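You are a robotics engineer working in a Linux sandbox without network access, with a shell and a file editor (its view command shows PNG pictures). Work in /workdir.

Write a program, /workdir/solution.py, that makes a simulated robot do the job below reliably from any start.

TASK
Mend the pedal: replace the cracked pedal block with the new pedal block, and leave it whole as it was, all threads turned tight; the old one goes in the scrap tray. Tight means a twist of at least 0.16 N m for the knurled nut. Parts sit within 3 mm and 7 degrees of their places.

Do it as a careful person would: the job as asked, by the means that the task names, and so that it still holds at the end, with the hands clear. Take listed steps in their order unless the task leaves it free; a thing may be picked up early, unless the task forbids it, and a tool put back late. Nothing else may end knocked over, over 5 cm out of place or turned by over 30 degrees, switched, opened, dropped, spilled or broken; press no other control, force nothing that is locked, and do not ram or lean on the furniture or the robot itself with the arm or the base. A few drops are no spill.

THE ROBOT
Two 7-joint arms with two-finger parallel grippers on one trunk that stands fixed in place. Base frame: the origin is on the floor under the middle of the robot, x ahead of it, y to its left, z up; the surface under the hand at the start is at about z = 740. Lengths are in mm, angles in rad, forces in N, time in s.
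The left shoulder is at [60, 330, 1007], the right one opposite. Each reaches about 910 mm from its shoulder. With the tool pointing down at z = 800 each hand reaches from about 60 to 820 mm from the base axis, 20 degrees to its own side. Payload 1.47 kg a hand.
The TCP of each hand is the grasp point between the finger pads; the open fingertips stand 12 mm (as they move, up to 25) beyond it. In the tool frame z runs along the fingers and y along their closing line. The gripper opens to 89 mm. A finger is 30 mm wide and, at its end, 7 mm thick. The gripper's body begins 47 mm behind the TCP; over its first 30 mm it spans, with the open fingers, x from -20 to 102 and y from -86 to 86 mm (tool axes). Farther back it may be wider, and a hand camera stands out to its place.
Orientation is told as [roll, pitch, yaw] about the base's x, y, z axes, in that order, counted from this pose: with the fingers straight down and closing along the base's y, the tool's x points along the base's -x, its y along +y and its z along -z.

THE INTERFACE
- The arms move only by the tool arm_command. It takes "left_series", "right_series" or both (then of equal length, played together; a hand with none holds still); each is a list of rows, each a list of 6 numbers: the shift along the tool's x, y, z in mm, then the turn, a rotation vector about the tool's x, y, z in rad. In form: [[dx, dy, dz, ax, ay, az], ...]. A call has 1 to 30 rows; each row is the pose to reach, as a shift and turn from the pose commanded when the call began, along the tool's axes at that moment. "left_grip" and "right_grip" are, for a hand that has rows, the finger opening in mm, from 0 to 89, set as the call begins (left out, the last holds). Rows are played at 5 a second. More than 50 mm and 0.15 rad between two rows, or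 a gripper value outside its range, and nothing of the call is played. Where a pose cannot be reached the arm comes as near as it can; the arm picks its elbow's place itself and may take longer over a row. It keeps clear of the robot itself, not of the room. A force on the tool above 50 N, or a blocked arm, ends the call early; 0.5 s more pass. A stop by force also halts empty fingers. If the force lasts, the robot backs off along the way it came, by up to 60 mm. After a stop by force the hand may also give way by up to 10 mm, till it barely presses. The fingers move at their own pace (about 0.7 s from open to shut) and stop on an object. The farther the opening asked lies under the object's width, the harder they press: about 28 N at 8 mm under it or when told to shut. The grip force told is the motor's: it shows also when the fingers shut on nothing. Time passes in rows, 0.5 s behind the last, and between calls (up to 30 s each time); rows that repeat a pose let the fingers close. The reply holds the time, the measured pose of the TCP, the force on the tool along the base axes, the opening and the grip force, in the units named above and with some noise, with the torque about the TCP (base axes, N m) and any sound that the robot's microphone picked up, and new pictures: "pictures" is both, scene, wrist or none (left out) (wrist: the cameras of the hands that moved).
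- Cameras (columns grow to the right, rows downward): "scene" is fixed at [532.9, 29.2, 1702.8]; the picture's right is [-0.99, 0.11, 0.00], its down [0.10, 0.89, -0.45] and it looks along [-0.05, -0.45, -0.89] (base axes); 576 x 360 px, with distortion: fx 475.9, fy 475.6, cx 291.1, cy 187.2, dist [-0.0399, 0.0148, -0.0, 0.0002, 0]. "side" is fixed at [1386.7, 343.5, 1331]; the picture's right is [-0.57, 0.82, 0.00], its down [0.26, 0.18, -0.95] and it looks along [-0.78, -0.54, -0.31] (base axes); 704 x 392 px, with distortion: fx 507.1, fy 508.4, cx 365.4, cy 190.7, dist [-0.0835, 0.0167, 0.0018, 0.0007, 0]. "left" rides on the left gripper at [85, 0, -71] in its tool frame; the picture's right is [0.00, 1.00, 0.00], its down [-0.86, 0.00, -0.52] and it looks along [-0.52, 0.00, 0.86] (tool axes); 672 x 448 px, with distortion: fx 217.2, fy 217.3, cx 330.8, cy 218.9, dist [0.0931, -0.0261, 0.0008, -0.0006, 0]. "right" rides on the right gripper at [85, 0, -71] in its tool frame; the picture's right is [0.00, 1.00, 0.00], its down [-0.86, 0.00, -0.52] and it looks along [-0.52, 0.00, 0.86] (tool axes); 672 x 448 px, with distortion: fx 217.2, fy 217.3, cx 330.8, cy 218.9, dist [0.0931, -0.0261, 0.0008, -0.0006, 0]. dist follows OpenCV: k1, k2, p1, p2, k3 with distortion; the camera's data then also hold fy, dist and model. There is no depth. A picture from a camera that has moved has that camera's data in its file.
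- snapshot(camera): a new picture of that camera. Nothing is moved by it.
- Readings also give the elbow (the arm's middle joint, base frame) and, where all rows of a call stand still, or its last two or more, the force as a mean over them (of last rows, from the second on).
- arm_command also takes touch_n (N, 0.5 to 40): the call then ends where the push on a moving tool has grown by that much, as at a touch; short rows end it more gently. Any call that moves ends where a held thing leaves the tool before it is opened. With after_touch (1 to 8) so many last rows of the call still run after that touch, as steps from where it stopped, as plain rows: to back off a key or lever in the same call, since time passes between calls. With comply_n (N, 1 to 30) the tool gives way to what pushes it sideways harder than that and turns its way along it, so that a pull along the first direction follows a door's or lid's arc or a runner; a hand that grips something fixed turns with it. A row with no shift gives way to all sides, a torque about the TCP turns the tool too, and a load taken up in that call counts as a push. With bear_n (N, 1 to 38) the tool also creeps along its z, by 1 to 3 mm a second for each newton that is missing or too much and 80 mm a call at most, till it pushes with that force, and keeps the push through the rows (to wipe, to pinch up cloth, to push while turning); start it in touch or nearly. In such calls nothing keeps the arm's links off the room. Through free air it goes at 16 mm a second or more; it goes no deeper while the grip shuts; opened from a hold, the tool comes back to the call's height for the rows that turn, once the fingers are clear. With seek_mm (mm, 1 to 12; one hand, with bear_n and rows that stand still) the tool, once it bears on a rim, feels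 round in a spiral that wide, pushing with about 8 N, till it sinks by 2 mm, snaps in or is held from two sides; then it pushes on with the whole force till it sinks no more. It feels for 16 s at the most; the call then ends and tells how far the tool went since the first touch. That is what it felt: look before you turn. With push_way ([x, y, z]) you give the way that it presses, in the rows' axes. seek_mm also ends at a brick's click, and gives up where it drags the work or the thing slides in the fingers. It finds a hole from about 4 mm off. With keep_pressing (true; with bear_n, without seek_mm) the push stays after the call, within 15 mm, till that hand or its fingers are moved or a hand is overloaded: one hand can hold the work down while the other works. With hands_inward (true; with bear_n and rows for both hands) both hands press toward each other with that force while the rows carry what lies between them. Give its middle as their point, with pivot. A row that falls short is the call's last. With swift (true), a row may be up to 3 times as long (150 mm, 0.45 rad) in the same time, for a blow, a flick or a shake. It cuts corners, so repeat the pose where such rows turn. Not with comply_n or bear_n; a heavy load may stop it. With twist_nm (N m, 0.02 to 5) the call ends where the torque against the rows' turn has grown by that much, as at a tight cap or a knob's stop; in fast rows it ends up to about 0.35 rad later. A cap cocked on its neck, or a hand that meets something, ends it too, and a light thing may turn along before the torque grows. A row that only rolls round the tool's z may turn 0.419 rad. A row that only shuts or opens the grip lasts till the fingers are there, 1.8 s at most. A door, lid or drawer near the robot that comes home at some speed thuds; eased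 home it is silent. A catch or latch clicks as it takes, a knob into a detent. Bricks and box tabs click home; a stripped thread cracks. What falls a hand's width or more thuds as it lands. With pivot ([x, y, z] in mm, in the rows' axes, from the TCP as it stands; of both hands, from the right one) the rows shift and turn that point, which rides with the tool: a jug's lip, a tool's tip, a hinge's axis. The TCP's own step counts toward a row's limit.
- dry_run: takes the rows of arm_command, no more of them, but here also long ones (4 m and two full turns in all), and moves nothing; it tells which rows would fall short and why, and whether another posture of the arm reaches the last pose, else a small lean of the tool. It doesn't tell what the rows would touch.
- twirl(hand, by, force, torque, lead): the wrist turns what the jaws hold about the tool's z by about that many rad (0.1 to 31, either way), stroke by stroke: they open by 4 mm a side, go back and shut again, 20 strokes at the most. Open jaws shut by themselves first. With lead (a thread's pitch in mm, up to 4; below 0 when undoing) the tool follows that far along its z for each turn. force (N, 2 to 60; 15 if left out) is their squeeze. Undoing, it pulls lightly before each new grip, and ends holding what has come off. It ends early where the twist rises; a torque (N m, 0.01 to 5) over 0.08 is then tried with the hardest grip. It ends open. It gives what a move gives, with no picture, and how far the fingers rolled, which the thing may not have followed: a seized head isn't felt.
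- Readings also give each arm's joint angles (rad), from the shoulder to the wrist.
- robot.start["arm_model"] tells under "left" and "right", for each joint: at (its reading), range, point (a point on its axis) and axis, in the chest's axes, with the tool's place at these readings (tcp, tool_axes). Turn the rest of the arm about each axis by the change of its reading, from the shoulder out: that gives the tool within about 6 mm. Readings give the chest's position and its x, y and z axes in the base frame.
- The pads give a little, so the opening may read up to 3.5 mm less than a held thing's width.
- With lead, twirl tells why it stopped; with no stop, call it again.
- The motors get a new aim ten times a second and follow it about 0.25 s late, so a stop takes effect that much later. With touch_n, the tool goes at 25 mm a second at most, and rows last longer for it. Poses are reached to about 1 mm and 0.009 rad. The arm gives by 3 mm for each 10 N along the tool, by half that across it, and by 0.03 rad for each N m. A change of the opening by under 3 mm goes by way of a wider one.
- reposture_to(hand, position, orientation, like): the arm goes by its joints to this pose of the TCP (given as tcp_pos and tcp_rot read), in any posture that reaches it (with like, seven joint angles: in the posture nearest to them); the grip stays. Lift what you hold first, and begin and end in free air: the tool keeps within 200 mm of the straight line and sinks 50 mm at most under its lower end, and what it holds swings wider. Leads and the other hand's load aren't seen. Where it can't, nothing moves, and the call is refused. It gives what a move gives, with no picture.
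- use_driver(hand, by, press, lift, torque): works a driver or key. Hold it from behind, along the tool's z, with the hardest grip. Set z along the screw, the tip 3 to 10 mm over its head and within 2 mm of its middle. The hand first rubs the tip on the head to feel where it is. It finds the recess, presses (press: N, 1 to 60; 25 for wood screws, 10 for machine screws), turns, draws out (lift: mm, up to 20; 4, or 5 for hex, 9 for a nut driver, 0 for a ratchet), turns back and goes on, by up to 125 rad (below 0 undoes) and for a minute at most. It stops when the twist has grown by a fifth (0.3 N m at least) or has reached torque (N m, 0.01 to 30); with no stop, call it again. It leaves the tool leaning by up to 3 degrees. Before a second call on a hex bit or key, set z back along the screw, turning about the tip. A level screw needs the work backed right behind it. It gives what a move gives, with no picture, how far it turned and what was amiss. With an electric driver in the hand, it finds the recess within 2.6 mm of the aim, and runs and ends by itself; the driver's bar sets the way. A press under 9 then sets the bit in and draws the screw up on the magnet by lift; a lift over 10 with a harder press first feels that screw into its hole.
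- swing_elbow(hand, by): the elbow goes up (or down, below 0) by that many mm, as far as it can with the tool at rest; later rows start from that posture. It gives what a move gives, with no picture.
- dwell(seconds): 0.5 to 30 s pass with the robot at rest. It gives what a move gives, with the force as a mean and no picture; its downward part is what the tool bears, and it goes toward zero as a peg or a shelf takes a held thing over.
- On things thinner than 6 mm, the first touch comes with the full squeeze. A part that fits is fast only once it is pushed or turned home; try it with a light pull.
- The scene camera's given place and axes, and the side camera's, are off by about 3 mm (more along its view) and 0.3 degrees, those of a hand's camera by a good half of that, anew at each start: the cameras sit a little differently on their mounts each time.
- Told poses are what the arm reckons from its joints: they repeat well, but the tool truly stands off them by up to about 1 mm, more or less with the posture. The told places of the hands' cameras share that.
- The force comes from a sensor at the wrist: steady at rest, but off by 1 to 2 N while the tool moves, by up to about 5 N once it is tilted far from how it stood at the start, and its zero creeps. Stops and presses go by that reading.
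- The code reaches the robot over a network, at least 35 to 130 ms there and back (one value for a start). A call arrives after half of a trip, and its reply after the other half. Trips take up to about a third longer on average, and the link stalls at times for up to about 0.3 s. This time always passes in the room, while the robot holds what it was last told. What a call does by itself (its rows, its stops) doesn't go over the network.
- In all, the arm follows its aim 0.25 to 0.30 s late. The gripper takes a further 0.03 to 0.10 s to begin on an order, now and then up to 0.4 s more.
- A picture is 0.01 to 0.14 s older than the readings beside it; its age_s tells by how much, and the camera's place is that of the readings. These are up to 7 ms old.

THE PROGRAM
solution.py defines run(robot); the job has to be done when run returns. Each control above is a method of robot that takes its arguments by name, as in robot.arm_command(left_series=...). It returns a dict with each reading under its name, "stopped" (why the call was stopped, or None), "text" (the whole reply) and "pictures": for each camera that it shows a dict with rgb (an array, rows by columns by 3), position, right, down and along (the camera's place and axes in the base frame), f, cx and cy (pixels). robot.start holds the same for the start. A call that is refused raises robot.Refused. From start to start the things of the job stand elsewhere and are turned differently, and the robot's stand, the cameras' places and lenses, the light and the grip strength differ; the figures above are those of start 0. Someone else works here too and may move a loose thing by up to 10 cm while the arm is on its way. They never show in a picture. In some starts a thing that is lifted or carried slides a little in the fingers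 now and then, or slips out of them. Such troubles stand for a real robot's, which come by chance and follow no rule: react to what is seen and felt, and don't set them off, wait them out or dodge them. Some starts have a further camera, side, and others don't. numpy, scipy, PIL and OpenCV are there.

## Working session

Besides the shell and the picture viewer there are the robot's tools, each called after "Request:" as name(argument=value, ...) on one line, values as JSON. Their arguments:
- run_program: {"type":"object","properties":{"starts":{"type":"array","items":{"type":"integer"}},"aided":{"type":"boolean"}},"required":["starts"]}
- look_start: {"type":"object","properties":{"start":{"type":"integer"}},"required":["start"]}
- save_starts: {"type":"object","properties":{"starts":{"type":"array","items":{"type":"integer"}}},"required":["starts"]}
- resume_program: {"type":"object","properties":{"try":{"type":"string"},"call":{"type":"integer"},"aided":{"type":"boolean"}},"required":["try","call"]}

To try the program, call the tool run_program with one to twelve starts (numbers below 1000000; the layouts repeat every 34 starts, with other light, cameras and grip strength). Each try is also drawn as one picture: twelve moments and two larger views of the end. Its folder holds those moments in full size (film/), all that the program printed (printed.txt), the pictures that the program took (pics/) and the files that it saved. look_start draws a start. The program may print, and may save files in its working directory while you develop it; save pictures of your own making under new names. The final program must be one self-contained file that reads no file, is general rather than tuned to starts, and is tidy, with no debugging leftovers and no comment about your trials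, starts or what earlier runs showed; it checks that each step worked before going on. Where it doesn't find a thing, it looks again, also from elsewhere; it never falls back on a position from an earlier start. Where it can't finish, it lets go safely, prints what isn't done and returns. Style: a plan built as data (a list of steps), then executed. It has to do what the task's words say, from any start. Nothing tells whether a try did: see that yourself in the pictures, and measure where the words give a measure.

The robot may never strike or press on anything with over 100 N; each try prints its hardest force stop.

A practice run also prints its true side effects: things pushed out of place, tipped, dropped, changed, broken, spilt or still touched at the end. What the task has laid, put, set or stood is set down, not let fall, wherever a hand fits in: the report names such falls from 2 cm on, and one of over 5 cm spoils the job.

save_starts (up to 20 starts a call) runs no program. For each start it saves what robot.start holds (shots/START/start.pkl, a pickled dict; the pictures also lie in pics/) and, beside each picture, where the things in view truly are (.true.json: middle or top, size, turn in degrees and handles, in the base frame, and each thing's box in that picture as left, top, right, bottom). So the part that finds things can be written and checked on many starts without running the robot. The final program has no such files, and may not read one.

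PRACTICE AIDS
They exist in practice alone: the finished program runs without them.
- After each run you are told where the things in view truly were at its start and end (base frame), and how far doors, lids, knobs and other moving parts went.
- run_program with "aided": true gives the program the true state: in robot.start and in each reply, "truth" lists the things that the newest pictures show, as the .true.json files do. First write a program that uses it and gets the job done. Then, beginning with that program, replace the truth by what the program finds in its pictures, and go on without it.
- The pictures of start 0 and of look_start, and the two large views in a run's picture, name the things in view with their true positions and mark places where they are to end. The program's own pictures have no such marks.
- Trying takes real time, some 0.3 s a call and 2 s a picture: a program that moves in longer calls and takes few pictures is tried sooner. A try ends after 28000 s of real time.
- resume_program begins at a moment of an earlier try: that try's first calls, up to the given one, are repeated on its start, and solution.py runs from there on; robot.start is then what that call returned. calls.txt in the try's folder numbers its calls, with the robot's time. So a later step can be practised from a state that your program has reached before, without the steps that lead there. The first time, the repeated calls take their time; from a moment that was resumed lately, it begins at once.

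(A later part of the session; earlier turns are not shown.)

Request:
run_program(starts=[0,1,2,3,4,5,9,10,18,23,31,47], aided=true)

```text
start 0: the program ran to its end; ended at 925 s after 532 calls; force stops 0; side effects: none; picture: runs/035_start0/film.png
truly, at the start (base frame, mm): pedal block middle [533.0, -440.0, 826.0], turned 180.0 degrees; pedal block middle [667.0, -391.0, 776.0], turned -19.0 degrees; pedal barrel middle [500.0, -440.0, 825.0], turned -180.0 degrees; pedal end plate middle [500.0, -440.0, 870.0], turned 180.0 degrees; knurled nut middle [533.0, -440.0, 874.0], turned -180.0 degrees; knurled nut middle [467.0, -440.0, 874.0], turned -180.0 degrees; cracked pedal block middle [467.0, -440.0, 826.0], turned 180.0 degrees; scrap tray top [352.0, -359.0, 744.0], turned -176.0 degrees; leaflet middle [508.0, -618.0, 873.0], turned 176.0 degrees; scrap tray middle [352.0, -359.0, 755.0], turned -176.0 degrees
truly, at the end (base frame, mm): pedal block middle [533.0, -440.0, 826.0], turned -180.0 degrees; pedal block middle [467.0, -440.0, 826.0], turned 0.0 degrees; pedal barrel middle [500.0, -440.0, 825.0], turned -180.0 degrees; pedal end plate middle [463.0, -499.0, 753.0], turned -4.0 degrees; knurled nut middle [595.0, -356.0, 749.0], turned 32.0 degrees; knurled nut middle [535.0, -343.0, 749.0], turned -14.0 degrees; cracked pedal block middle [492.0, -286.0, 752.0], turned 173.0 degrees; scrap tray top [352.0, -359.0, 744.0], turned -176.0 degrees; leaflet middle [508.0, -618.0, 873.0], turned 176.0 degrees; scrap tray middle [352.0, -359.0, 755.0], turned -176.0 degrees
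54 DROP first nut 30 [([89, -24, 11], 90)]
54 the first nut has left the fingers
85 FOUND first nut fallen tilt 90 ('knurled', 90, [0, 1, 0])
85 WAY lean 0.36 open 38 rel 1.09
131 FOUND first nut table tilt 0 ('knurled', 0, [0, 1, 0])
167 DROP second nut 30 [([75, 36, 11], 90)]
167 the second nut has left the fingers
198 FOUND second nut fallen tilt 90 ('knurled', 90, [-1, 0, 0])
198 WAY lean 0.54 open 38 rel 0.95
254 FOUND second nut table tilt 0 ('knurled', 0, [0, 0, 0])
270 DROP end plate 64 [([-37, -59, 13], 26)]
270 the end plate has left the fingers
299 FOUND end plate table tilt 0 ('pedal e', 26, [0, 4, -6])
318 DROP cracked block 48 [([69, -72, 31], 58)]
318 the cracked block has left the fingers
344 FOUND cracked block fallen tilt 63 ('cracked', 58, [2, -2, 1])
344 WAY lean 0.27 open 40 rel 0.74
364 row 1 steps farther than a row can; nothing moved
374 row 1 steps farther than a row can; nothing moved
384 row 1 steps farther than a row can; nothing moved
394 row 1 steps farther than a row can; nothing moved
404 row 1 steps farther than a row can; nothing moved
415 GONE put the cracked block in the scrap tray
436 DROP new block 40 [([42, -66, 36], 0)]
436 the new block has left the fingers
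488 the new block is nowhere to be seen
532 The pedal is mended, and the cracked block is in the scrap tray.

start 1: the program ran to its end; ended at 1370 s after 759 calls; force stops 0; side effects: none; picture: runs/035_start1/film.png
truly, at the start (base frame, mm): pedal block middle [653.0, 101.0, 826.0], turned -135.0 degrees; pedal block middle [742.0, 115.0, 776.0], turned 160.0 degrees; pedal barrel middle [629.0, 78.0, 825.0], turned -135.0 degrees; pedal end plate middle [629.0, 78.0, 870.0], turned -135.0 degrees; knurled nut middle [653.0, 101.0, 874.0], turned -135.0 degrees; knurled nut middle [606.0, 54.0, 874.0], turned -135.0 degrees; cracked pedal block middle [606.0, 54.0, 826.0], turned -135.0 degrees; scrap tray top [543.0, 172.0, 744.0], turned 146.0 degrees; scrap tray middle [543.0, 172.0, 755.0], turned 146.0 degrees
truly, at the end (base frame, mm): pedal block middle [653.0, 101.0, 826.0], turned -135.0 degrees; pedal block middle [606.0, 55.0, 826.0], turned -135.0 degrees; pedal barrel middle [629.0, 78.0, 825.0], turned -135.0 degrees; pedal end plate middle [619.0, 153.0, 748.0], turned -131.0 degrees; knurled nut middle [709.0, 56.0, 751.0], turned 142.0 degrees; knurled nut middle [695.0, 40.0, 749.0], turned 3.0 degrees; cracked pedal block middle [537.0, 171.0, 756.0], turned -179.0 degrees; scrap tray top [543.0, 173.0, 744.0], turned 145.0 degrees; scrap tray middle [543.0, 173.0, 755.0], turned 145.0 degrees; leaflet middle [750.0, -78.0, 873.0], turned -136.0 degrees; saddle washer middle [803.0, 354.0, 758.0], turned -135.0 degrees
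52 DROP first nut 30 [([39, -76, 10], 90)]
52 the first nut has left the fingers
87 FOUND first nut fallen tilt 90 ('knurled', 90, [0, 1, 1])
87 WAY lean 0.00 open 31 rel 0.00
91 the fingers don't get down round the first nut
128 FOUND first nut fallen tilt 90 ('knurled', 90, [1, 0, 1])
128 WAY lean 0.09 open 31 rel 0.09
132 the fingers don't get down round the first nut
168 FOUND first nut fallen tilt 90 ('knurled', 90, [0, 0, 1])
168 WAY lean 0.00 open 31 rel 0.00
172 the fingers don't get down round the first nut
209 FOUND first nut fallen tilt 90 ('knurled', 90, [1, 1, 1])
209 WAY lean 0.09 open 31 rel 0.09
213 the fingers don't get down round the first nut
249 FOUND first nut fallen tilt 90 ('knurled', 90, [1, 0, 1])
249 WAY lean 0.18 open 31 rel 0.18
253 the fingers don't get down round the first nut
255 GONE take off the first nut
292 DROP second nut 46 [([40, -75, 10], 90), ([19, -74, 8], 0)]
292 the second nut has left the fingers
328 FOUND second nut fallen tilt 0 ('knurled', 0, [1, 1, 0])
328 WAY lean 0.27 open 31 rel 0.27
333 the fingers don't get down round the second nut
371 FOUND second nut fallen tilt 0 ('knurled', 0, [1, 0, 0])
371 WAY lean 0.09 open 38 rel 0.09
376 the fingers don't get down round the second nut
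413 FOUND second nut fallen tilt 0 ('knurled', 0, [1, 1, 0])
413 WAY lean 0.09 open 31 rel 0.09
417 the fingers don't get down round the second nut
454 FOUND second nut fallen tilt 0 ('knurled', 0, [1, 0, 0])
454 WAY lean 0.18 open 31 rel 0.18
458 the fingers don't get down round the second nut
494 FOUND second nut fallen tilt 0 ('knurled', 0, [1, 0, 0])
494 WAY lean 0.09 open 31 rel 0.09
498 the fingers don't get down round the second nut
500 GONE take off the second nut
519 DROP end plate 48 [([45, 60, 8], 0)]
519 the end plate has left the fingers
551 FOUND end plate table tilt 0 ('pedal e', 0, [1, 2, 0])
567 DROP cracked block 96 [([-47, -77, 28], 63)]
567 the cracked block has left the fingers
593 FOUND cracked block fallen tilt 63 ('cracked', 63, [2, 1, 0])
593 WAY lean 0.81 open 40 rel 0.34
598 the fingers don't get down round the cracked block
626 FOUND cracked block fallen tilt 63 ('cracked', 63, [3, 2, 0])
626 WAY lean 0.27 open 40 rel 0.74
667 DROP new block 56 [([-10, -61, 36], 0)]
667 the new block has left the fingers
716 the new block is nowhere to be seen
759 The pedal is mended, and the cracked block is in the scrap tray.

start 2: the program ran to its end; ended at 1338 s after 717 calls; force stops 0; side effects: none; picture: runs/035_start2/film.png
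truly, at the start (base frame, mm): pedal block middle [440.0, 483.0, 826.0], turned -90.0 degrees; pedal block middle [469.0, 633.0, 776.0], turned -67.0 degrees; pedal barrel middle [440.0, 450.0, 825.0], turned -90.0 degrees; pedal end plate middle [440.0, 450.0, 870.0], turned -90.0 degrees; knurled nut middle [440.0, 483.0, 874.0], turned -90.0 degrees; knurled nut middle [440.0, 417.0, 874.0], turned -90.0 degrees; cracked pedal block middle [440.0, 417.0, 826.0], turned -90.0 degrees; scrap tray top [344.0, 316.0, 744.0], turned 74.0 degrees; leaflet middle [615.0, 471.0, 873.0], turned -90.0 degrees; scrap tray middle [344.0, 316.0, 755.0], turned 74.0 degrees
truly, at the end (base frame, mm): pedal block middle [440.0, 483.0, 826.0], turned -90.0 degrees; pedal block middle [537.0, 403.0, 777.0], turned -95.0 degrees; pedal barrel middle [440.0, 450.0, 825.0], turned -90.0 degrees; pedal end plate middle [502.0, 408.0, 748.0], turned 79.0 degrees; knurled nut middle [415.0, 583.0, 749.0], turned 90.0 degrees; knurled nut middle [509.0, 499.0, 751.0], turned 179.0 degrees; cracked pedal block middle [333.0, 312.0, 780.0], turned 156.0 degrees; scrap tray top [335.0, 311.0, 744.0], turned 72.0 degrees; leaflet middle [639.0, 467.0, 873.0], turned -94.0 degrees; scrap tray middle [335.0, 311.0, 755.0], turned 72.0 degrees; saddle washer middle [367.0, 768.0, 758.0], turned -90.0 degrees
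53 DROP first nut 30 [([-100, -4, 8], 180)]
53 the first nut has left the fingers
85 FOUND first nut fallen tilt 180 ('knurled', 180, [0, 1, 1])
85 WAY lean 0.63 open 38 rel 0.62
94 the fingers missed the first nut
132 FOUND first nut fallen tilt 180 ('knurled', 180, [1, 1, 1])
132 WAY lean 0.36 open 38 rel 1.05
179 FOUND first nut fallen tilt 90 ('knurled', 90, [-2, 2, 1])
179 WAY lean 0.18 open 38 rel 1.07
225 FOUND first nut table tilt 0 ('knurled', 0, [-1, 1, 1])
258 DROP second nut 86 [([47, -69, 10], 90)]
258 the second nut has left the fingers
291 FOUND second nut fallen tilt 90 ('knurled', 90, [0, 0, 1])
291 WAY lean 0.81 open 38 rel 0.76
296 the fingers don't get down round the second nut
331 FOUND second nut fallen tilt 90 ('knurled', 90, [0, 1, 1])
331 WAY lean 0.99 open 38 rel 0.58
336 the fingers don't get down round the second nut
371 FOUND second nut fallen tilt 90 ('knurled', 90, [-1, 1, 1])
371 WAY lean 0.81 open 38 rel 0.76
377 the fingers don't get down round the second nut
412 FOUND second nut fallen tilt 90 ('knurled', 90, [0, 0, 1])
412 WAY lean 0.81 open 38 rel 0.76
417 the fingers don't get down round the second nut
452 FOUND second nut fallen tilt 90 ('knurled', 90, [0, 0, 1])
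452 WAY lean 0.99 open 38 rel 0.58
459 the fingers don't get down round the second nut
461 GONE take off the second nut
480 DROP end plate 64 [([-44, -62, 7], 0)]
480 the end plate has left the fingers
510 FOUND end plate table tilt 0 ('pedal e', 0, [-1, 1, 0])
524 DROP cracked block 40 [([82, 1, 35], 0)]
524 the cracked block has left the fingers
545 FOUND cracked block table tilt 0 ('cracked', 0, [0, 4, 1])
545 WAY lean 0.36 open 40 rel 0.36
586 DROP new block 64 [([-49, -97, 36], 39)]
586 the new block has left the fingers
622 the new block is nowhere to be seen
632 the new block isn't seen standing anywhere
668 the new block is nowhere to be seen
677 the new block isn't seen standing anywhere
713 the new block is nowhere to be seen
714 GONE put on the new block
717 The pedal is mended, and the cracked block is in the scrap tray.

start 3: the program ran to its end; ended at 1517 s after 813 calls; force stops 0; side effects: none; picture: runs/035_start3/film.png
truly, at the start (base frame, mm): pedal block middle [582.0, 101.0, 826.0], turned -135.0 degrees; pedal block middle [669.0, 305.0, 776.0], turned 89.0 degrees; pedal barrel middle [559.0, 78.0, 825.0], turned -135.0 degrees; pedal end plate middle [559.0, 78.0, 870.0], turned -135.0 degrees; knurled nut middle [582.0, 101.0, 874.0], turned -135.0 degrees; knurled nut middle [535.0, 54.0, 874.0], turned -135.0 degrees; cracked pedal block middle [535.0, 54.0, 826.0], turned -135.0 degrees; scrap tray top [383.0, 27.0, 744.0], turned -161.0 degrees; scrap tray middle [383.0, 27.0, 755.0], turned -161.0 degrees; leaflet middle [721.0, -29.0, 873.0], turned -132.0 degrees; saddle wing nut middle [687.0, 399.0, 760.0], turned -45.0 degrees; saddle washer middle [732.0, 354.0, 758.0], turned -135.0 degrees
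truly, at the end (base frame, mm): pedal block middle [582.0, 101.0, 826.0], turned -135.0 degrees; pedal block middle [522.0, -19.0, 752.0], turned 20.0 degrees; pedal barrel middle [559.0, 78.0, 825.0], turned -135.0 degrees; pedal end plate middle [615.0, 46.0, 755.0], turned -110.0 degrees; knurled nut middle [641.0, 187.0, 749.0], turned 54.0 degrees; knurled nut middle [466.0, -113.0, 749.0], turned 32.0 degrees; cracked pedal block middle [379.0, 29.0, 756.0], turned 22.0 degrees; scrap tray top [383.0, 27.0, 744.0], turned -161.0 degrees; leaflet middle [722.0, -31.0, 873.0], turned -132.0 degrees; scrap tray middle [383.0, 27.0, 755.0], turned -161.0 degrees; saddle washer middle [732.0, 354.0, 758.0], turned -135.0 degrees
cond nut 30 [([-42, 54, 9], 0)]
177 the second nut has left the fingers
208 FOUND second nut fallen tilt 0 ('knurled', 0, [0, 0, 0])
208 WAY lean 0.72 open 38 rel 0.72
311 FOUND second nut table tilt 0 ('knurled', 0, [-1, -1, 0])
326 DROP end plate 72 [([18, -62, 15], 13)]
326 the end plate has left the fingers
356 FOUND end plate fallen tilt 180 ('pedal e', 13, [-1, 1, -7])
356 WAY lean 0.81 open 44 rel 1.25
360 the fingers don't get down round the end plate
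392 FOUND end plate fallen tilt 180 ('pedal e', 13, [-2, 1, -7])
392 WAY lean 0.81 open 44 rel 1.25
395 the fingers don't get down round the end plate
428 FOUND end plate fallen tilt 180 ('pedal e', 13, [-1, 1, -7])
428 WAY lean 0.99 open 44 rel 1.19
432 the fingers don't get down round the end plate
464 FOUND end plate fallen tilt 7 ('pedal e', 13, [-1, 0, -1])
464 WAY lean 0.81 open 33 rel 0.69
468 the fingers don't get down round the end plate
500 FOUND end plate fallen tilt 180 ('pedal e', 13, [-1, 1, -7])
500 WAY lean 0.99 open 44 rel 1.19
503 the fingers don't get down round the end plate
505 GONE take off the end plate
521 DROP cracked block 56 [([-99, -71, 12], 90)]
521 the cracked block has left the fingers
547 FOUND cracked block fallen tilt 77 ('cracked', 90, [-2, -1, 8])
547 WAY lean 0.09 open 40 rel 0.13
554 the fingers missed the cracked block
581 FOUND cracked block fallen tilt 77 ('cracked', 90, [0, 5, 8])
581 WAY lean 0.00 open 40 rel 0.22
587 the fingers missed the cracked block
614 FOUND cracked block fallen tilt 77 ('cracked', 90, [1, 5, 8])
614 WAY lean 0.09 open 40 rel 0.31
657 DROP new block 48 [([-94, -43, 12], 90)]
657 the new block has left the fingers
680 FOUND new block fallen tilt 90 ('pedal b', 90, [0, 0, 0])
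680 WAY lean 0.81 open 40 rel 0.76
685 the fingers don't get down round the new block
711 FOUND new block fallen tilt 90 ('pedal b', 90, [0, 0, 0])
711 WAY lean 0.81 open 40 rel 0.76
715 the fingers don't get down round the new block
741 FOUND new block fallen tilt 90 ('pedal b', 90, [0, 0, 0])
741 WAY lean 0.99 open 40 rel 0.58
746 the fingers don't get down round the new block
772 FOUND new block fallen tilt 90 ('pedal b', 90, [0, 0, 0])
772 WAY lean 0.81 open 40 rel 0.76
777 the fingers don't get down round the new block
803 FOUND new block fallen tilt 90 ('pedal b', 90, [0, 0, 0])
803 WAY lean 0.99 open 40 rel 0.58
807 the fingers don't get down round the new block
809 GONE put on the new block
813 The pedal is mended, and the cracked block is in the scrap tray.

start 4: the program ran to its end; ended at 1384 s after 791 calls; force stops 0; side effects: none; picture: runs/035_start4/film.png
truly, at the start (base frame, mm): pedal block middle [653.0, 30.0, 826.0], turned -135.0 degrees; pedal block middle [610.0, 155.0, 776.0], turned 20.0 degrees; pedal barrel middle [629.0, 7.0, 825.0], turned -135.0 degrees; pedal end plate middle [629.0, 7.0, 870.0], turned -135.0 degrees; knurled nut middle [653.0, 30.0, 874.0], turned -135.0 degrees; knurled nut middle [606.0, -16.0, 874.0], turned -135.0 degrees; cracked pedal block middle [606.0, -16.0, 826.0], turned -135.0 degrees; scrap tray top [470.0, -74.0, 744.0], turned 38.0 degrees; scrap tray middle [470.0, -74.0, 755.0], turned 38.0 degrees
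truly, at the end (base frame, mm): pedal block middle [653.0, 30.0, 826.0], turned -135.0 degrees; pedal block middle [707.0, -20.0, 769.0], turned -47.0 degrees; pedal barrel middle [629.0, 7.0, 825.0], turned -135.0 degrees; pedal end plate middle [679.0, -41.0, 748.0], turned -136.0 degrees; knurled nut middle [725.0, 118.0, 749.0], turned 28.0 degrees; knurled nut middle [714.0, 189.0, 749.0], turned 84.0 degrees; cracked pedal block middle [632.0, -74.0, 754.0], turned 44.0 degrees; scrap tray top [470.0, -74.0, 744.0], turned 38.0 degrees; leaflet middle [736.0, -143.0, 873.0], turned -141.0 degrees; scrap tray middle [470.0, -74.0, 755.0], turned 38.0 degrees; saddle washer middle [803.0, 284.0, 758.0], turned -135.0 degrees
55 DROP first nut 30 [([-56, 77, 8], 180)]
55 the first nut has left the fingers
91 FOUND first nut fallen tilt 180 ('knurled', 180, [0, 0, 2])
91 WAY lean 0.54 open 38 rel 0.67
139 FOUND first nut fallen tilt 90 ('knurled', 90, [0, -1, 1])
139 WAY lean 0.18 open 38 rel 1.07
184 FOUND first nut table tilt 0 ('knurled', 0, [0, -1, 1])
221 DROP second nut 62 [([-61, 95, 10], 90)]
221 the second nut has left the fingers
257 FOUND second nut fallen tilt 90 ('knurled', 90, [0, -1, 1])
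257 WAY lean 0.36 open 38 rel 1.09
270 the second nut has left the fingers
297 FOUND second nut fallen tilt 90 ('knurled', 90, [0, -1, 1])
297 WAY lean 0.00 open 34 rel 0.00
340 FOUND second nut fallen tilt 90 ('knurled', 90, [0, -1, 1])
340 WAY lean 0.09 open 38 rel 1.20
385 FOUND second nut table tilt 0 ('knurled', 0, [1, -1, 1])
400 DROP end plate 72 [([1, -69, 7], 0)]
400 the end plate has left the fingers
435 FOUND end plate table tilt 0 ('pedal e', 0, [0, 1, 0])
452 DROP cracked block 64 [([-55, -59, 13], 94)]
452 the cracked block has left the fingers
475 FOUND cracked block fallen tilt 90 ('cracked', 94, [-5, -15, -1])
475 the hand has no way to the cracked block
497 FOUND cracked block fallen tilt 90 ('cracked', 94, [-3, -13, -1])
497 the hand has no way to the cracked block
517 FOUND cracked block fallen tilt 90 ('cracked', 94, [-13, 7, -1])
517 the hand has no way to the cracked block
541 FOUND cracked block fallen tilt 90 ('cracked', 94, [-2, -13, -1])
541 the hand has no way to the cracked block
563 FOUND cracked block fallen tilt 90 ('cracked', 94, [0, -11, -1])
563 the hand has no way to the cracked block
565 GONE put the cracked block in the scrap tray
584 DROP new block 96 [([36, -74, 28], 57)]
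584 the new block has left the fingers
652 the new block is nowhere to be seen
661 the new block isn't seen standing anywhere
747 the new block is nowhere to be seen
756 the new block isn't seen standing anywhere
786 row 1 steps farther than a row can; nothing moved
787 GONE put on the new block
791 The pedal is mended, and the cracked block is in the scrap tray.

start 5: the program ran to its end; ended at 1325 s after 727 calls; force stops 0; side effects: none; picture: runs/035_start5/film.png
truly, at the start (base frame, mm): pedal block middle [582.0, 101.0, 826.0], turned -135.0 degrees; pedal block middle [667.0, 193.0, 776.0], turned -137.0 degrees; pedal barrel middle [559.0, 78.0, 825.0], turned -135.0 degrees; pedal end plate middle [559.0, 78.0, 870.0], turned -135.0 degrees; knurled nut middle [582.0, 101.0, 874.0], turned -135.0 degrees; knurled nut middle [535.0, 54.0, 874.0], turned -135.0 degrees; cracked pedal block middle [535.0, 54.0, 826.0], turned -135.0 degrees; scrap tray top [385.0, 0.0, 744.0], turned -134.0 degrees; scrap tray middle [385.0, 0.0, 755.0], turned -134.0 degrees; leaflet middle [721.0, 0.0, 873.0], turned -137.0 degrees
truly, at the end (base frame, mm): pedal block middle [582.0, 101.0, 826.0], turned -135.0 degrees; pedal block middle [535.0, 54.0, 826.0], turned 135.0 degrees; pedal barrel middle [559.0, 78.0, 825.0], turned -135.0 degrees; pedal end plate middle [591.0, 166.0, 748.0], turned 142.0 degrees; knurled nut middle [593.0, 209.0, 749.0], turned -28.0 degrees; knurled nut middle [511.0, 314.0, 751.0], turned -85.0 degrees; cracked pedal block middle [386.0, -2.0, 756.0], turned 45.0 degrees; scrap tray top [384.0, 1.0, 744.0], turned -133.0 degrees; leaflet middle [721.0, 0.0, 873.0], turned -137.0 degrees; scrap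 tray middle [384.0, 1.0, 755.0], turned -133.0 degrees; saddle washer middle [732.0, 354.0, 758.0], turned -135.0 degrees
55 DROP first nut 30 [([-22, 97, 8], 180)]
55 the first nut has left the fingers
91 FOUND first nut fallen tilt 180 ('knurled', 180, [0, 0, 3])
91 WAY lean 0.54 open 38 rel 0.67
105 the first nut has left the fingers
132 FOUND first nut fallen tilt 180 ('knurled', 180, [-1, 0, 2])
132 WAY lean 0.54 open 38 rel 1.03
178 FOUND first nut fallen tilt 90 ('knurled', 90, [0, 0, 1])
178 WAY lean 0.36 open 38 rel 0.93
226 FOUND first nut table tilt 0 ('knurled', 0, [0, 0, 1])
264 DROP second nut 70 [([22, 38, 22], 49)]
264 the second nut has left the fingers
329 the second nut is nowhere to be seen
338 the second nut isn't seen standing anywhere
412 the second nut is nowhere to be seen
422 the second nut isn't seen standing anywhere
496 the second nut is nowhere to be seen
497 GONE take off the second nut
514 DROP end plate 64 [([86, 39, 7], 0)]
514 the end plate has left the fingers
546 FOUND end plate table tilt 0 ('pedal e', 0, [-7, 6, 0])
564 DROP cracked block 48 [([-111, -15, 11], 90)]
564 the cracked block has left the fingers
590 FOUND cracked block fallen tilt 90 ('cracked', 90, [0, 0, 1])
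590 WAY lean 0.27 open 40 rel 0.27
635 DROP new block 80 [([13, 58, 18], 98)]
635 the new block has left the fingers
656 FOUND new block fallen tilt 77 ('pedal b', 98, [0, 1, 1])
656 WAY lean 0.36 open 33 rel 1.43
701 FOUND new block table tilt 0 ('pedal b', 0, [-1, 0, 1])
727 The pedal is mended, and the cracked block is in the scrap tray.

start 9: the program ran to its end; ended at 1596 s after 843 calls; force stops 0; side effects: none; picture: runs/035_start9/film.png
truly, at the start (base frame, mm): pedal block middle [617.0, 66.0, 826.0], turned -135.0 degrees; pedal block middle [625.0, 185.0, 776.0], turned 146.0 degrees; pedal barrel middle [594.0, 42.0, 825.0], turned -135.0 degrees; pedal end plate middle [594.0, 42.0, 870.0], turned -135.0 degrees; knurled nut middle [617.0, 66.0, 874.0], turned -135.0 degrees; knurled nut middle [571.0, 19.0, 874.0], turned -135.0 degrees; cracked pedal block middle [571.0, 19.0, 826.0], turned -135.0 degrees; scrap tray top [427.0, -10.0, 744.0], turned -162.0 degrees; scrap tray middle [427.0, -10.0, 755.0], turned -162.0 degrees
truly, at the end (base frame, mm): pedal block middle [617.0, 66.0, 826.0], turned -135.0 degrees; pedal block middle [571.0, 18.0, 826.0], turned -135.0 degrees; pedal barrel middle [594.0, 42.0, 825.0], turned -135.0 degrees; pedal end plate middle [518.0, 154.0, 748.0], turned 162.0 degrees; knurled nut middle [637.0, -21.0, 751.0], turned 146.0 degrees; knurled nut middle [617.0, -8.0, 756.0], turned -124.0 degrees; cracked pedal block middle [593.0, 192.0, 752.0], turned -162.0 degrees; scrap tray top [426.0, -10.0, 744.0], turned -161.0 degrees; leaflet middle [732.0, -81.0, 873.0], turned -141.0 degrees; scrap tray middle [426.0, -10.0, 755.0], turned -161.0 degrees; saddle washer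 middle [767.0, 319.0, 758.0], turned -135.0 degrees; rubber pad middle [812.0, 274.0, 755.0], turned -135.0 degrees

219 FOUND first nut fallen tilt 90 ('knurled', 90, [-1, 0, -1])
219 WAY lean 0.81 open 38 rel 0.69
223 the fingers don't get down round the first nut
225 GONE take off the first nut
259 DROP second nut 78 [([-14, -76, 12], 90), ([-19, -52, 17], 41)]
259 the second nut has left the fingers
287 FOUND second nut fallen tilt 46 ('knurled', 41, [-1, 0, -3])
287 WAY lean 0.81 open 38 rel 0.25
291 the fingers don't get down round the second nut
321 FOUND second nut fallen tilt 49 ('knurled', 41, [-1, 0, -3])
321 WAY lean 0.81 open 38 rel 0.13
325 the fingers don't get down round the second nut
355 FOUND second nut fallen tilt 49 ('knurled', 41, [-1, 0, -3])
355 WAY lean 0.99 open 38 rel 0.05
359 the fingers don't get down round the second nut
389 FOUND second nut fallen tilt 49 ('knurled', 41, [-1, 0, -4])
389 WAY lean 0.99 open 38 rel 0.05
393 the fingers don't get down round the second nut
423 FOUND second nut fallen tilt 49 ('knurled', 41, [-1, 1, -4])
423 WAY lean 0.81 open 38 rel 0.13
427 the fingers don't get down round the second nut
429 GONE take off the second nut
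448 DROP end plate 40 [([5, 73, 10], 121)]
448 the end plate has left the fingers
483 FOUND end plate fallen tilt 121 ('pedal e', 121, [0, 1, 1])
483 WAY lean 0.45 open 19 rel 0.71
530 FOUND end plate table tilt 0 ('pedal e', 0, [0, 0, -1])
547 DROP cracked block 64 [([58, 82, 15], 90)]
547 the cracked block has left the fingers
573 FOUND cracked block fallen tilt 90 ('cracked', 90, [-1, 4, -3])
573 WAY lean 0.18 open 88 rel 0.18
580 the cracked block has left the fingers
607 FOUND cracked block fallen tilt 90 ('cracked', 90, [-1, 2, -3])
607 WAY lean 0.27 open 88 rel 0.27
616 the cracked block has left the fingers
644 FOUND cracked block fallen tilt 90 ('cracked', 90, [0, 2, -3])
644 WAY lean 0.09 open 88 rel 0.09
652 the fingers missed the cracked block
680 FOUND cracked block fallen tilt 90 ('cracked', 87, [-1, 4, -3])
680 WAY lean 0.18 open 88 rel 0.18
688 the cracked block has left the fingers
715 FOUND cracked block fallen tilt 90 ('cracked', 90, [0, 3, -2])
715 WAY lean 0.18 open 88 rel 0.18
722 the cracked block has left the fingers
724 GONE put the cracked block in the scrap tray
748 DROP new block 40 [([-75, 57, 29], 62)]
748 the new block has left the fingers
772 FOUND new block fallen tilt 62 ('pedal b', 62, [-1, 0, 0])
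772 WAY lean 0.36 open 40 rel 0.72
818 FOUND new block table tilt 0 ('pedal b', 0, [0, 0, -1])
843 The pedal is mended, and the cracked block is in the scrap tray.

start 10: the program ran to its end; ended at 1662 s after 918 calls; force stops 0; side effects: none; picture: runs/035_start10/film.png
truly, at the start (base frame, mm): pedal block middle [540.0, 533.0, 826.0], turned -90.0 degrees; pedal block middle [550.0, 644.0, 776.0], turned 150.0 degrees; pedal barrel middle [540.0, 500.0, 825.0], turned -90.0 degrees; pedal end plate middle [540.0, 500.0, 870.0], turned -90.0 degrees; knurled nut middle [540.0, 533.0, 874.0], turned -90.0 degrees; knurled nut middle [540.0, 467.0, 874.0], turned -90.0 degrees; cracked pedal block middle [540.0, 467.0, 826.0], turned -90.0 degrees; scrap tray top [442.0, 355.0, 744.0], turned -102.0 degrees; scrap tray middle [442.0, 355.0, 755.0], turned -102.0 degrees; leaflet middle [726.0, 523.0, 873.0], turned -96.0 degrees
truly, at the end (base frame, mm): pedal block middle [540.0, 533.0, 826.0], turned -90.0 degrees; pedal block middle [540.0, 467.0, 826.0], turned -180.0 degrees; pedal barrel middle [540.0, 500.0, 825.0], turned -90.0 degrees; pedal end plate middle [429.0, 637.0, 748.0], turned -54.0 degrees; knurled nut middle [611.0, 442.0, 751.0], turned -45.0 degrees; knurled nut middle [475.0, 460.0, 751.0], turned 45.0 degrees; cracked pedal block middle [445.0, 355.0, 756.0], turned 170.0 degrees; scrap tray top [443.0, 355.0, 744.0], turned -102.0 degrees; leaflet middle [728.0, 524.0, 873.0], turned -96.0 degrees; scrap tray middle [443.0, 355.0, 755.0], turned -102.0 degrees
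he fingers don't get down round the first nut
212 FOUND first nut fallen tilt 90 ('knurled', 90, [0, 0, 1])
212 WAY lean 0.81 open 38 rel 0.76
217 the fingers don't get down round the first nut
252 FOUND first nut fallen tilt 90 ('knurled', 90, [0, 0, 1])
252 WAY lean 0.99 open 38 rel 0.58
259 the fingers don't get down round the first nut
261 GONE take off the first nut
297 DROP second nut 30 [([-58, -71, 10], 90), ([-40, 65, 10], 90)]
297 the second nut has left the fingers
327 FOUND second nut fallen tilt 90 ('knurled', 90, [0, -2, 1])
327 WAY lean 0.81 open 38 rel 0.76
331 the fingers don't get down round the second nut
364 FOUND second nut fallen tilt 90 ('knurled', 90, [-1, 0, 1])
364 WAY lean 0.81 open 38 rel 0.76
368 the fingers don't get down round the second nut
401 FOUND second nut fallen tilt 90 ('knurled', 90, [-2, 0, 1])
401 WAY lean 0.99 open 38 rel 0.58
405 the fingers don't get down round the second nut
438 FOUND second nut fallen tilt 90 ('knurled', 90, [-1, 0, 1])
438 WAY lean 0.81 open 38 rel 0.76
442 the fingers don't get down round the second nut
475 FOUND second nut fallen tilt 90 ('knurled', 90, [-1, 0, 1])
475 WAY lean 0.81 open 38 rel 0.76
479 the fingers don't get down round the second nut
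481 GONE take off the second nut
499 DROP end plate 64 [([78, 57, 8], 121)]
499 the end plate has left the fingers
531 FOUND end plate fallen tilt 121 ('pedal e', 121, [-1, 1, 3])
531 WAY lean 0.00 open 19 rel 0.57
576 FOUND end plate table tilt 0 ('pedal e', 0, [-1, 1, 0])
592 DROP cracked block 56 [([127, 19, 11], 90)]
592 the cracked block has left the fingers
618 FOUND cracked block fallen tilt 77 ('cracked', 90, [0, 2, 8])
618 WAY lean 0.45 open 88 rel 0.45
626 the fingers missed the cracked block
655 FOUND cracked block fallen tilt 90 ('cracked', 90, [-1, 4, 1])
655 WAY lean 0.36 open 88 rel 0.36
663 the fingers missed the cracked block
692 FOUND cracked block fallen tilt 77 ('cracked', 90, [-4, 3, 8])
692 WAY lean 0.27 open 88 rel 0.27
726 the new block isn't seen standing anywhere
752 FOUND new block fallen tilt 90 ('pedal b', 90, [1, 0, 1])
752 WAY lean 0.36 open 40 rel 1.21
798 FOUND new block table tilt 0 ('pedal b', 0, [-1, 0, 1])
821 DROP new block 48 [([60, 88, 11], 90)]
821 the new block has left the fingers
847 FOUND new block fallen tilt 90 ('pedal b', 90, [0, 1, 1])
847 WAY lean 0.54 open 40 rel 1.03
893 FOUND new block table tilt 0 ('pedal b', 0, [0, 0, 1])
918 The pedal is mended, and the cracked block is in the scrap tray.

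start 18: the program ran to its end; ended at 942 s after 525 calls; force stops 0; side effects: none; picture: runs/035_start18/film.png
truly, at the start (base frame, mm): pedal block middle [617.0, 136.0, 826.0], turned -135.0 degrees; pedal block middle [484.0, 155.0, 776.0], turned -86.0 degrees; pedal barrel middle [594.0, 113.0, 825.0], turned -135.0 degrees; pedal end plate middle [594.0, 113.0, 870.0], turned -135.0 degrees; knurled nut middle [617.0, 136.0, 874.0], turned -135.0 degrees; knurled nut middle [571.0, 90.0, 874.0], turned -135.0 degrees; cracked pedal block middle [571.0, 90.0, 826.0], turned -135.0 degrees; scrap tray top [457.0, 2.0, 744.0], turned -127.0 degrees; scrap tray middle [457.0, 2.0, 755.0], turned -127.0 degrees
truly, at the end (base frame, mm): pedal block middle [617.0, 136.0, 826.0], turned -135.0 degrees; pedal block middle [571.0, 89.0, 826.0], turned 45.0 degrees; pedal barrel middle [594.0, 113.0, 825.0], turned -135.0 degrees; pedal end plate middle [539.0, 46.0, 748.0], turned 143.0 degrees; knurled nut middle [701.0, 221.0, 749.0], turned 118.0 degrees; knurled nut middle [739.0, 281.0, 749.0], turned -104.0 degrees; cracked pedal block middle [530.0, 99.0, 788.0], turned 153.0 degrees; scrap tray top [457.0, 2.0, 744.0], turned -127.0 degrees; leaflet middle [748.0, 9.0, 873.0], turned -137.0 degrees; scrap tray middle [457.0, 2.0, 755.0], turned -127.0 degrees
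55 DROP first nut 30 [([47, 63, 9], 0)]
55 the first nut has left the fingers
87 FOUND first nut fallen tilt 0 ('knurled', 0, [0, -1, 0])
87 WAY lean 0.54 open 38 rel 0.54
135 FOUND first nut table tilt 0 ('knurled', 0, [1, -1, 0])
173 DROP second nut 38 [([-4, 55, 9], 0)]
173 the second nut has left the fingers
201 FOUND second nut fallen tilt 0 ('knurled', 0, [0, 0, 0])
201 WAY lean 0.27 open 38 rel 0.27
248 FOUND second nut table tilt 0 ('knurled', 0, [0, -1, 0])
268 DROP end plate 40 [([-86, -8, 8], 0)]
268 the end plate has left the fingers
299 FOUND end plate table tilt 0 ('pedal e', 0, [0, -1, -1])
316 DROP cracked block 56 [([-55, 35, 48], 0)]
316 the cracked block has left the fingers
339 FOUND cracked block fallen tilt 90 ('scrap t', 0, [69, -58, -3])
339 the hand has no way to the cracked block
364 FOUND cracked block fallen tilt 90 ('scrap t', 0, [77, -49, -3])
364 the hand has no way to the cracked block
389 FOUND cracked block fallen tilt 90 ('scrap t', 0, [66, -63, -3])
389 the hand has no way to the cracked block
414 FOUND cracked block fallen tilt 90 ('scrap t', 0, [66, -63, -3])
414 the hand has no way to the cracked block
439 FOUND cracked block fallen tilt 90 ('scrap t', 0, [65, -64, -3])
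439 the hand has no way to the cracked block
441 GONE put the cracked block in the scrap tray
460 DROP new block 56 [([-1, 65, 36], 0)]
460 the new block has left the fingers
481 FOUND new block table tilt 0 ('pedal b', 0, [1, 0, 0])
525 The pedal is mended, and the cracked block is in the scrap tray.

start 23: the program ran to its end; ended at 1447 s after 793 calls; force stops 0; side effects: none; picture: runs/035_start23/film.png
truly, at the start (base frame, mm): pedal block middle [688.0, 66.0, 826.0], turned -135.0 degrees; pedal block middle [781.0, 79.0, 776.0], turned 104.0 degrees; pedal barrel middle [665.0, 42.0, 825.0], turned -135.0 degrees; pedal end plate middle [665.0, 42.0, 870.0], turned -135.0 degrees; knurled nut middle [688.0, 66.0, 874.0], turned -135.0 degrees; knurled nut middle [641.0, 19.0, 874.0], turned -135.0 degrees; cracked pedal block middle [641.0, 19.0, 826.0], turned -135.0 degrees; scrap tray top [596.0, 115.0, 744.0], turned 133.0 degrees; scrap tray middle [596.0, 115.0, 755.0], turned 133.0 degrees
truly, at the end (base frame, mm): pedal block middle [688.0, 66.0, 826.0], turned -137.0 degrees; pedal block middle [641.0, 19.0, 826.0], turned 135.0 degrees; pedal barrel middle [665.0, 42.0, 825.0], turned -135.0 degrees; pedal end plate middle [736.0, 30.0, 748.0], turned -132.0 degrees; knurled nut middle [733.0, -20.0, 749.0], turned -133.0 degrees; knurled nut middle [584.0, 58.0, 753.0], turned 33.0 degrees; cracked pedal block middle [594.0, 114.0, 756.0], turned -89.0 degrees; scrap tray top [595.0, 116.0, 744.0], turned 132.0 degrees; scrap tray middle [595.0, 116.0, 755.0], turned 132.0 degrees; leaflet middle [800.0, -117.0, 873.0], turned -134.0 degrees; saddle washer middle [838.0, 319.0, 758.0], turned -135.0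 degrees
1])
86 WAY lean 0.81 open 38 rel 0.44
91 the fingers don't get down round the first nut
128 FOUND first nut fallen tilt 180 ('knurled', 180, [0, 0, -1])
128 WAY lean 0.81 open 38 rel 0.44
136 the fingers don't get down round the first nut
172 FOUND first nut fallen tilt 180 ('knurled', 180, [0, 0, -1])
172 WAY lean 0.81 open 38 rel 0.44
178 the fingers don't get down round the first nut
215 FOUND first nut fallen tilt 180 ('knurled', 180, [0, 0, -1])
215 WAY lean 0.81 open 38 rel 0.44
222 the fingers don't get down round the first nut
258 FOUND first nut fallen tilt 180 ('knurled', 180, [0, 0, -1])
258 WAY lean 0.81 open 38 rel 0.44
263 the fingers don't get down round the first nut
265 GONE take off the first nut
302 DROP second nut 38 [([4, -93, 10], 180), ([-46, 67, 14], 0)]
302 the second nut has left the fingers
333 FOUND second nut fallen tilt 0 ('knurled', 0, [0, -1, -1])
333 WAY lean 0.81 open 38 rel 0.76
337 the fingers don't get down round the second nut
370 FOUND second nut fallen tilt 0 ('knurled', 0, [0, -1, -1])
370 WAY lean 0.81 open 38 rel 0.76
374 the fingers don't get down round the second nut
407 FOUND second nut fallen tilt 0 ('knurled', 0, [0, 0, -1])
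407 WAY lean 0.81 open 38 rel 0.76
413 the fingers don't get down round the second nut
445 FOUND second nut fallen tilt 0 ('knurled', 0, [0, 0, -1])
445 WAY lean 0.81 open 38 rel 0.76
450 the fingers don't get down round the second nut
483 FOUND second nut fallen tilt 0 ('knurled', 0, [0, 0, -1])
483 WAY lean 0.81 open 38 rel 0.76
488 the fingers don't get down round the second nut
490 GONE take off the second nut
505 DROP end plate 72 [([41, -59, 9], 0)]
505 the end plate has left the fingers
535 FOUND end plate table tilt 0 ('pedal e', 0, [1, 0, -1])
552 DROP cracked block 56 [([-45, -83, 13], 90)]
552 the cracked block has left the fingers
578 FOUND cracked block fallen tilt 90 ('cracked', 90, [-1, 1, -1])
578 WAY lean 0.27 open 40 rel 0.27
588 the cracked block has left the fingers
615 FOUND cracked block fallen tilt 90 ('cracked', 90, [1, 1, -1])
615 WAY lean 0.00 open 40 rel 0.00
656 DROP new block 96 [([47, 45, 44], 75)]
656 the new block has left the fingers
676 FOUND new block fallen tilt 63 ('pedal b', 75, [0, 8, -13])
676 WAY lean 0.00 open 40 rel 1.10
722 FOUND new block fallen tilt 90 ('pedal b', 90, [0, 1, -1])
722 WAY lean 0.36 open 40 rel 1.21
769 FOUND new block table tilt 0 ('pedal b', 180, [0, 0, -1])
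793 The pedal is mended, and the cracked block is in the scrap tray.

start 31: the program ran to its end; ended at 1653 s after 937 calls; force stops 0; side effects: none; picture: runs/035_start31/film.png
truly, at the start (base frame, mm): pedal block middle [653.0, 30.0, 826.0], turned -135.0 degrees; pedal block middle [554.0, -38.0, 776.0], turned 7.0 degrees; pedal barrel middle [629.0, 7.0, 825.0], turned -135.0 degrees; pedal end plate middle [629.0, 7.0, 870.0], turned -135.0 degrees; knurled nut middle [653.0, 30.0, 874.0], turned -135.0 degrees; knurled nut middle [606.0, -16.0, 874.0], turned -135.0 degrees; cracked pedal block middle [606.0, -16.0, 826.0], turned -135.0 degrees; scrap tray top [484.0, -95.0, 744.0], turned -135.0 degrees; scrap tray middle [484.0, -95.0, 755.0], turned -135.0 degrees
truly, at the end (base frame, mm): pedal block middle [653.0, 31.0, 826.0], turned -136.0 degrees; pedal block middle [606.0, -17.0, 826.0], turned 45.0 degrees; pedal barrel middle [629.0, 7.0, 825.0], turned -135.0 degrees; pedal end plate middle [607.0, -83.0, 761.0], turned -177.0 degrees; knurled nut middle [574.0, -60.0, 751.0], turned 180.0 degrees; knurled nut middle [648.0, -75.0, 749.0], turned -145.0 degrees; cracked pedal block middle [674.0, -49.0, 770.0], turned 112.0 degrees; scrap tray top [484.0, -96.0, 744.0], turned -135.0 degrees; leaflet middle [729.0, -146.0, 873.0], turned -137.0 degrees; scrap tray middle [484.0, -96.0, 755.0], turned -135.0 degrees; saddle washer middle [803.0, 284.0, 758.0], turned -135.0 degrees
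80, [-1, 0, 1])
369 WAY lean 0.81 open 38 rel 0.76
374 the fingers don't get down round the second nut
409 FOUND second nut fallen tilt 0 ('knurled', 180, [-1, 0, 1])
409 WAY lean 0.81 open 38 rel 0.76
414 the fingers don't get down round the second nut
449 FOUND second nut fallen tilt 0 ('knurled', 180, [-1, 0, 1])
449 WAY lean 0.81 open 38 rel 0.76
453 the fingers don't get down round the second nut
455 GONE take off the second nut
472 DROP end plate 48 [([-78, -44, 22], 30)]
472 the end plate has left the fingers
501 FOUND end plate fallen tilt 164 ('pedal e', 30, [0, 4, -4])
501 WAY lean 0.81 open 44 rel 1.33
507 the fingers don't get down round the end plate
539 FOUND end plate fallen tilt 163 ('pedal e', 30, [0, 4, -5])
539 WAY lean 0.81 open 44 rel 1.51
544 the fingers don't get down round the end plate
576 FOUND end plate fallen tilt 180 ('pedal e', 30, [0, 4, -15])
576 WAY lean 0.99 open 44 rel 1.19
582 the fingers don't get down round the end plate
614 FOUND end plate fallen tilt 165 ('pedal e', 30, [1, 3, -5])
614 WAY lean 0.90 open 44 rel 1.06
620 the fingers don't get down round the end plate
652 FOUND end plate fallen tilt 180 ('pedal e', 30, [0, 3, -9])
652 WAY lean 0.81 open 44 rel 1.29
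659 the fingers don't get down round the end plate
661 GONE take off the end plate
677 DROP cracked block 96 [([-8, -71, 29], 68)]
677 the cracked block has left the fingers
698 FOUND cracked block fallen tilt 77 ('knurled', 180, [-13, 25, 11])
698 WAY lean 0.81 open 40 rel 0.59
702 the fingers don't get down round the cracked block
728 FOUND cracked block fallen tilt 63 ('cracked', 68, [1, 1, -2])
728 WAY lean 0.81 open 40 rel 0.34
733 the fingers don't get down round the cracked block
757 FOUND cracked block fallen tilt 90 ('knurled', 180, [-16, 25, 16])
757 the hand has no way to the cracked block
781 FOUND cracked block fallen tilt 63 ('cracked', 68, [1, 1, -2])
781 WAY lean 0.90 open 40 rel 0.43
786 the fingers don't get down round the cracked block
810 FOUND cracked block fallen tilt 63 ('cracked', 68, [1, 1, -2])
810 WAY lean 0.81 open 40 rel 0.34
814 the fingers don't get down round the cracked block
816 GONE put the cracked block in the scrap tray
839 DROP new block 40 [([22, 83, 11], 90)]
839 the new block has left the fingers
865 FOUND new block fallen tilt 90 ('pedal b', 90, [0, 1, 1])
865 WAY lean 0.63 open 40 rel 0.94
912 FOUND new block table tilt 0 ('pedal b', 0, [0, 1, 1])
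937 The pedal is mended, and the cracked block is in the scrap tray.

start 47: the program ran to its end; ended at 1520 s after 848 calls; force stops 0; side effects: none; picture: runs/035_start47/film.png
truly, at the start (base frame, mm): pedal block middle [688.0, -5.0, 826.0], turned -135.0 degrees; pedal block middle [677.0, 98.0, 776.0], turned -11.0 degrees; pedal barrel middle [665.0, -28.0, 825.0], turned -135.0 degrees; pedal end plate middle [665.0, -28.0, 870.0], turned -135.0 degrees; knurled nut middle [688.0, -5.0, 874.0], turned -135.0 degrees; knurled nut middle [641.0, -52.0, 874.0], turned -135.0 degrees; cracked pedal block middle [641.0, -52.0, 826.0], turned -135.0 degrees; scrap tray top [539.0, -91.0, 744.0], turned -160.0 degrees; scrap tray middle [539.0, -91.0, 755.0], turned -160.0 degrees
truly, at the end (base frame, mm): pedal block middle [688.0, -5.0, 826.0], turned -135.0 degrees; pedal block middle [642.0, -52.0, 826.0], turned -135.0 degrees; pedal barrel middle [665.0, -28.0, 825.0], turned -135.0 degrees; pedal end plate middle [672.0, -77.0, 764.0], turned 51.0 degrees; knurled nut middle [665.0, -108.0, 749.0], turned 2.0 degrees; knurled nut middle [604.0, 55.0, 749.0], turned -70.0 degrees; cracked pedal block middle [744.0, -49.0, 776.0], turned -132.0 degrees; scrap tray top [539.0, -91.0, 744.0], turned -160.0 degrees; leaflet middle [798.0, -188.0, 873.0], turned -133.0 degrees; scrap tray middle [539.0, -91.0, 755.0], turned -160.0 degrees
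57 DROP first nut 38 [([-57, -56, 8], 0)]
57 the first nut has left the fingers
90 FOUND first nut fallen tilt 0 ('knurled', 0, [0, -2, 1])
90 WAY lean 0.81 open 38 rel 0.76
96 the fingers don't get down round the first nut
129 FOUND first nut fallen tilt 0 ('knurled', 0, [0, -2, 1])
129 WAY lean 0.81 open 38 rel 0.76
133 the fingers don't get down round the first nut
168 FOUND first nut fallen tilt 0 ('knurled', 0, [-1, -1, 1])
168 WAY lean 0.81 open 38 rel 0.76
173 the fingers don't get down round the first nut
207 FOUND first nut fallen tilt 0 ('knurled', 0, [-1, -1, 1])
207 WAY lean 0.81 open 38 rel 0.76
211 the fingers don't get down round the first nut
246 FOUND first nut fallen tilt 0 ('knurled', 0, [-1, -1, 1])
246 WAY lean 0.81 open 38 rel 0.76
250 the fingers don't get down round the first nut
252 GONE take off the first nut
290 DROP second nut 30 [([-57, -56, 8], 0), ([48, 63, 8], 0)]
290 the second nut has left the fingers
323 FOUND second nut fallen tilt 0 ('knurled', 0, [0, -2, 1])
323 WAY lean 0.54 open 31 rel 0.54
380 FOUND second nut table tilt 0 ('knurled', 0, [0, -2, 1])
396 DROP end plate 64 [([-28, -39, 23], 6)]
396 the end plate has left the fingers
471 the end plate is nowhere to be seen
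482 the end plate isn't seen standing anywhere
557 the end plate is nowhere to be seen
568 the end plate isn't seen standing anywhere
626 the end plate is nowhere to be seen
627 GONE take off the end plate
644 DROP cracked block 72 [([43, -70, 35], 0)]
644 the cracked block has left the fingers
670 FOUND cracked block table tilt 0 ('cracked', 0, [0, -3, 1])
670 the hand has no way to the cracked block
698 FOUND cracked block table tilt 0 ('cracked', 0, [1, -3, 1])
698 the hand has no way to the cracked block
726 FOUND cracked block table tilt 0 ('cracked', 0, [2, -1, 1])
726 the hand has no way to the cracked block
754 FOUND cracked block table tilt 0 ('cracked', 0, [2, -1, 1])
754 the hand has no way to the cracked block
782 FOUND cracked block table tilt 0 ('cracked', 0, [1, -3, 1])
782 the hand has no way to the cracked block
784 GONE put the cracked block in the scrap tray
806 DROP new block 48 [([-1, 63, 35], 0)]
806 the new block has left the fingers
825 FOUND new block table tilt 0 ('pedal b', 0, [1, -1, 1])
848 The pedal is mended, and the cracked block is in the scrap tray.
```

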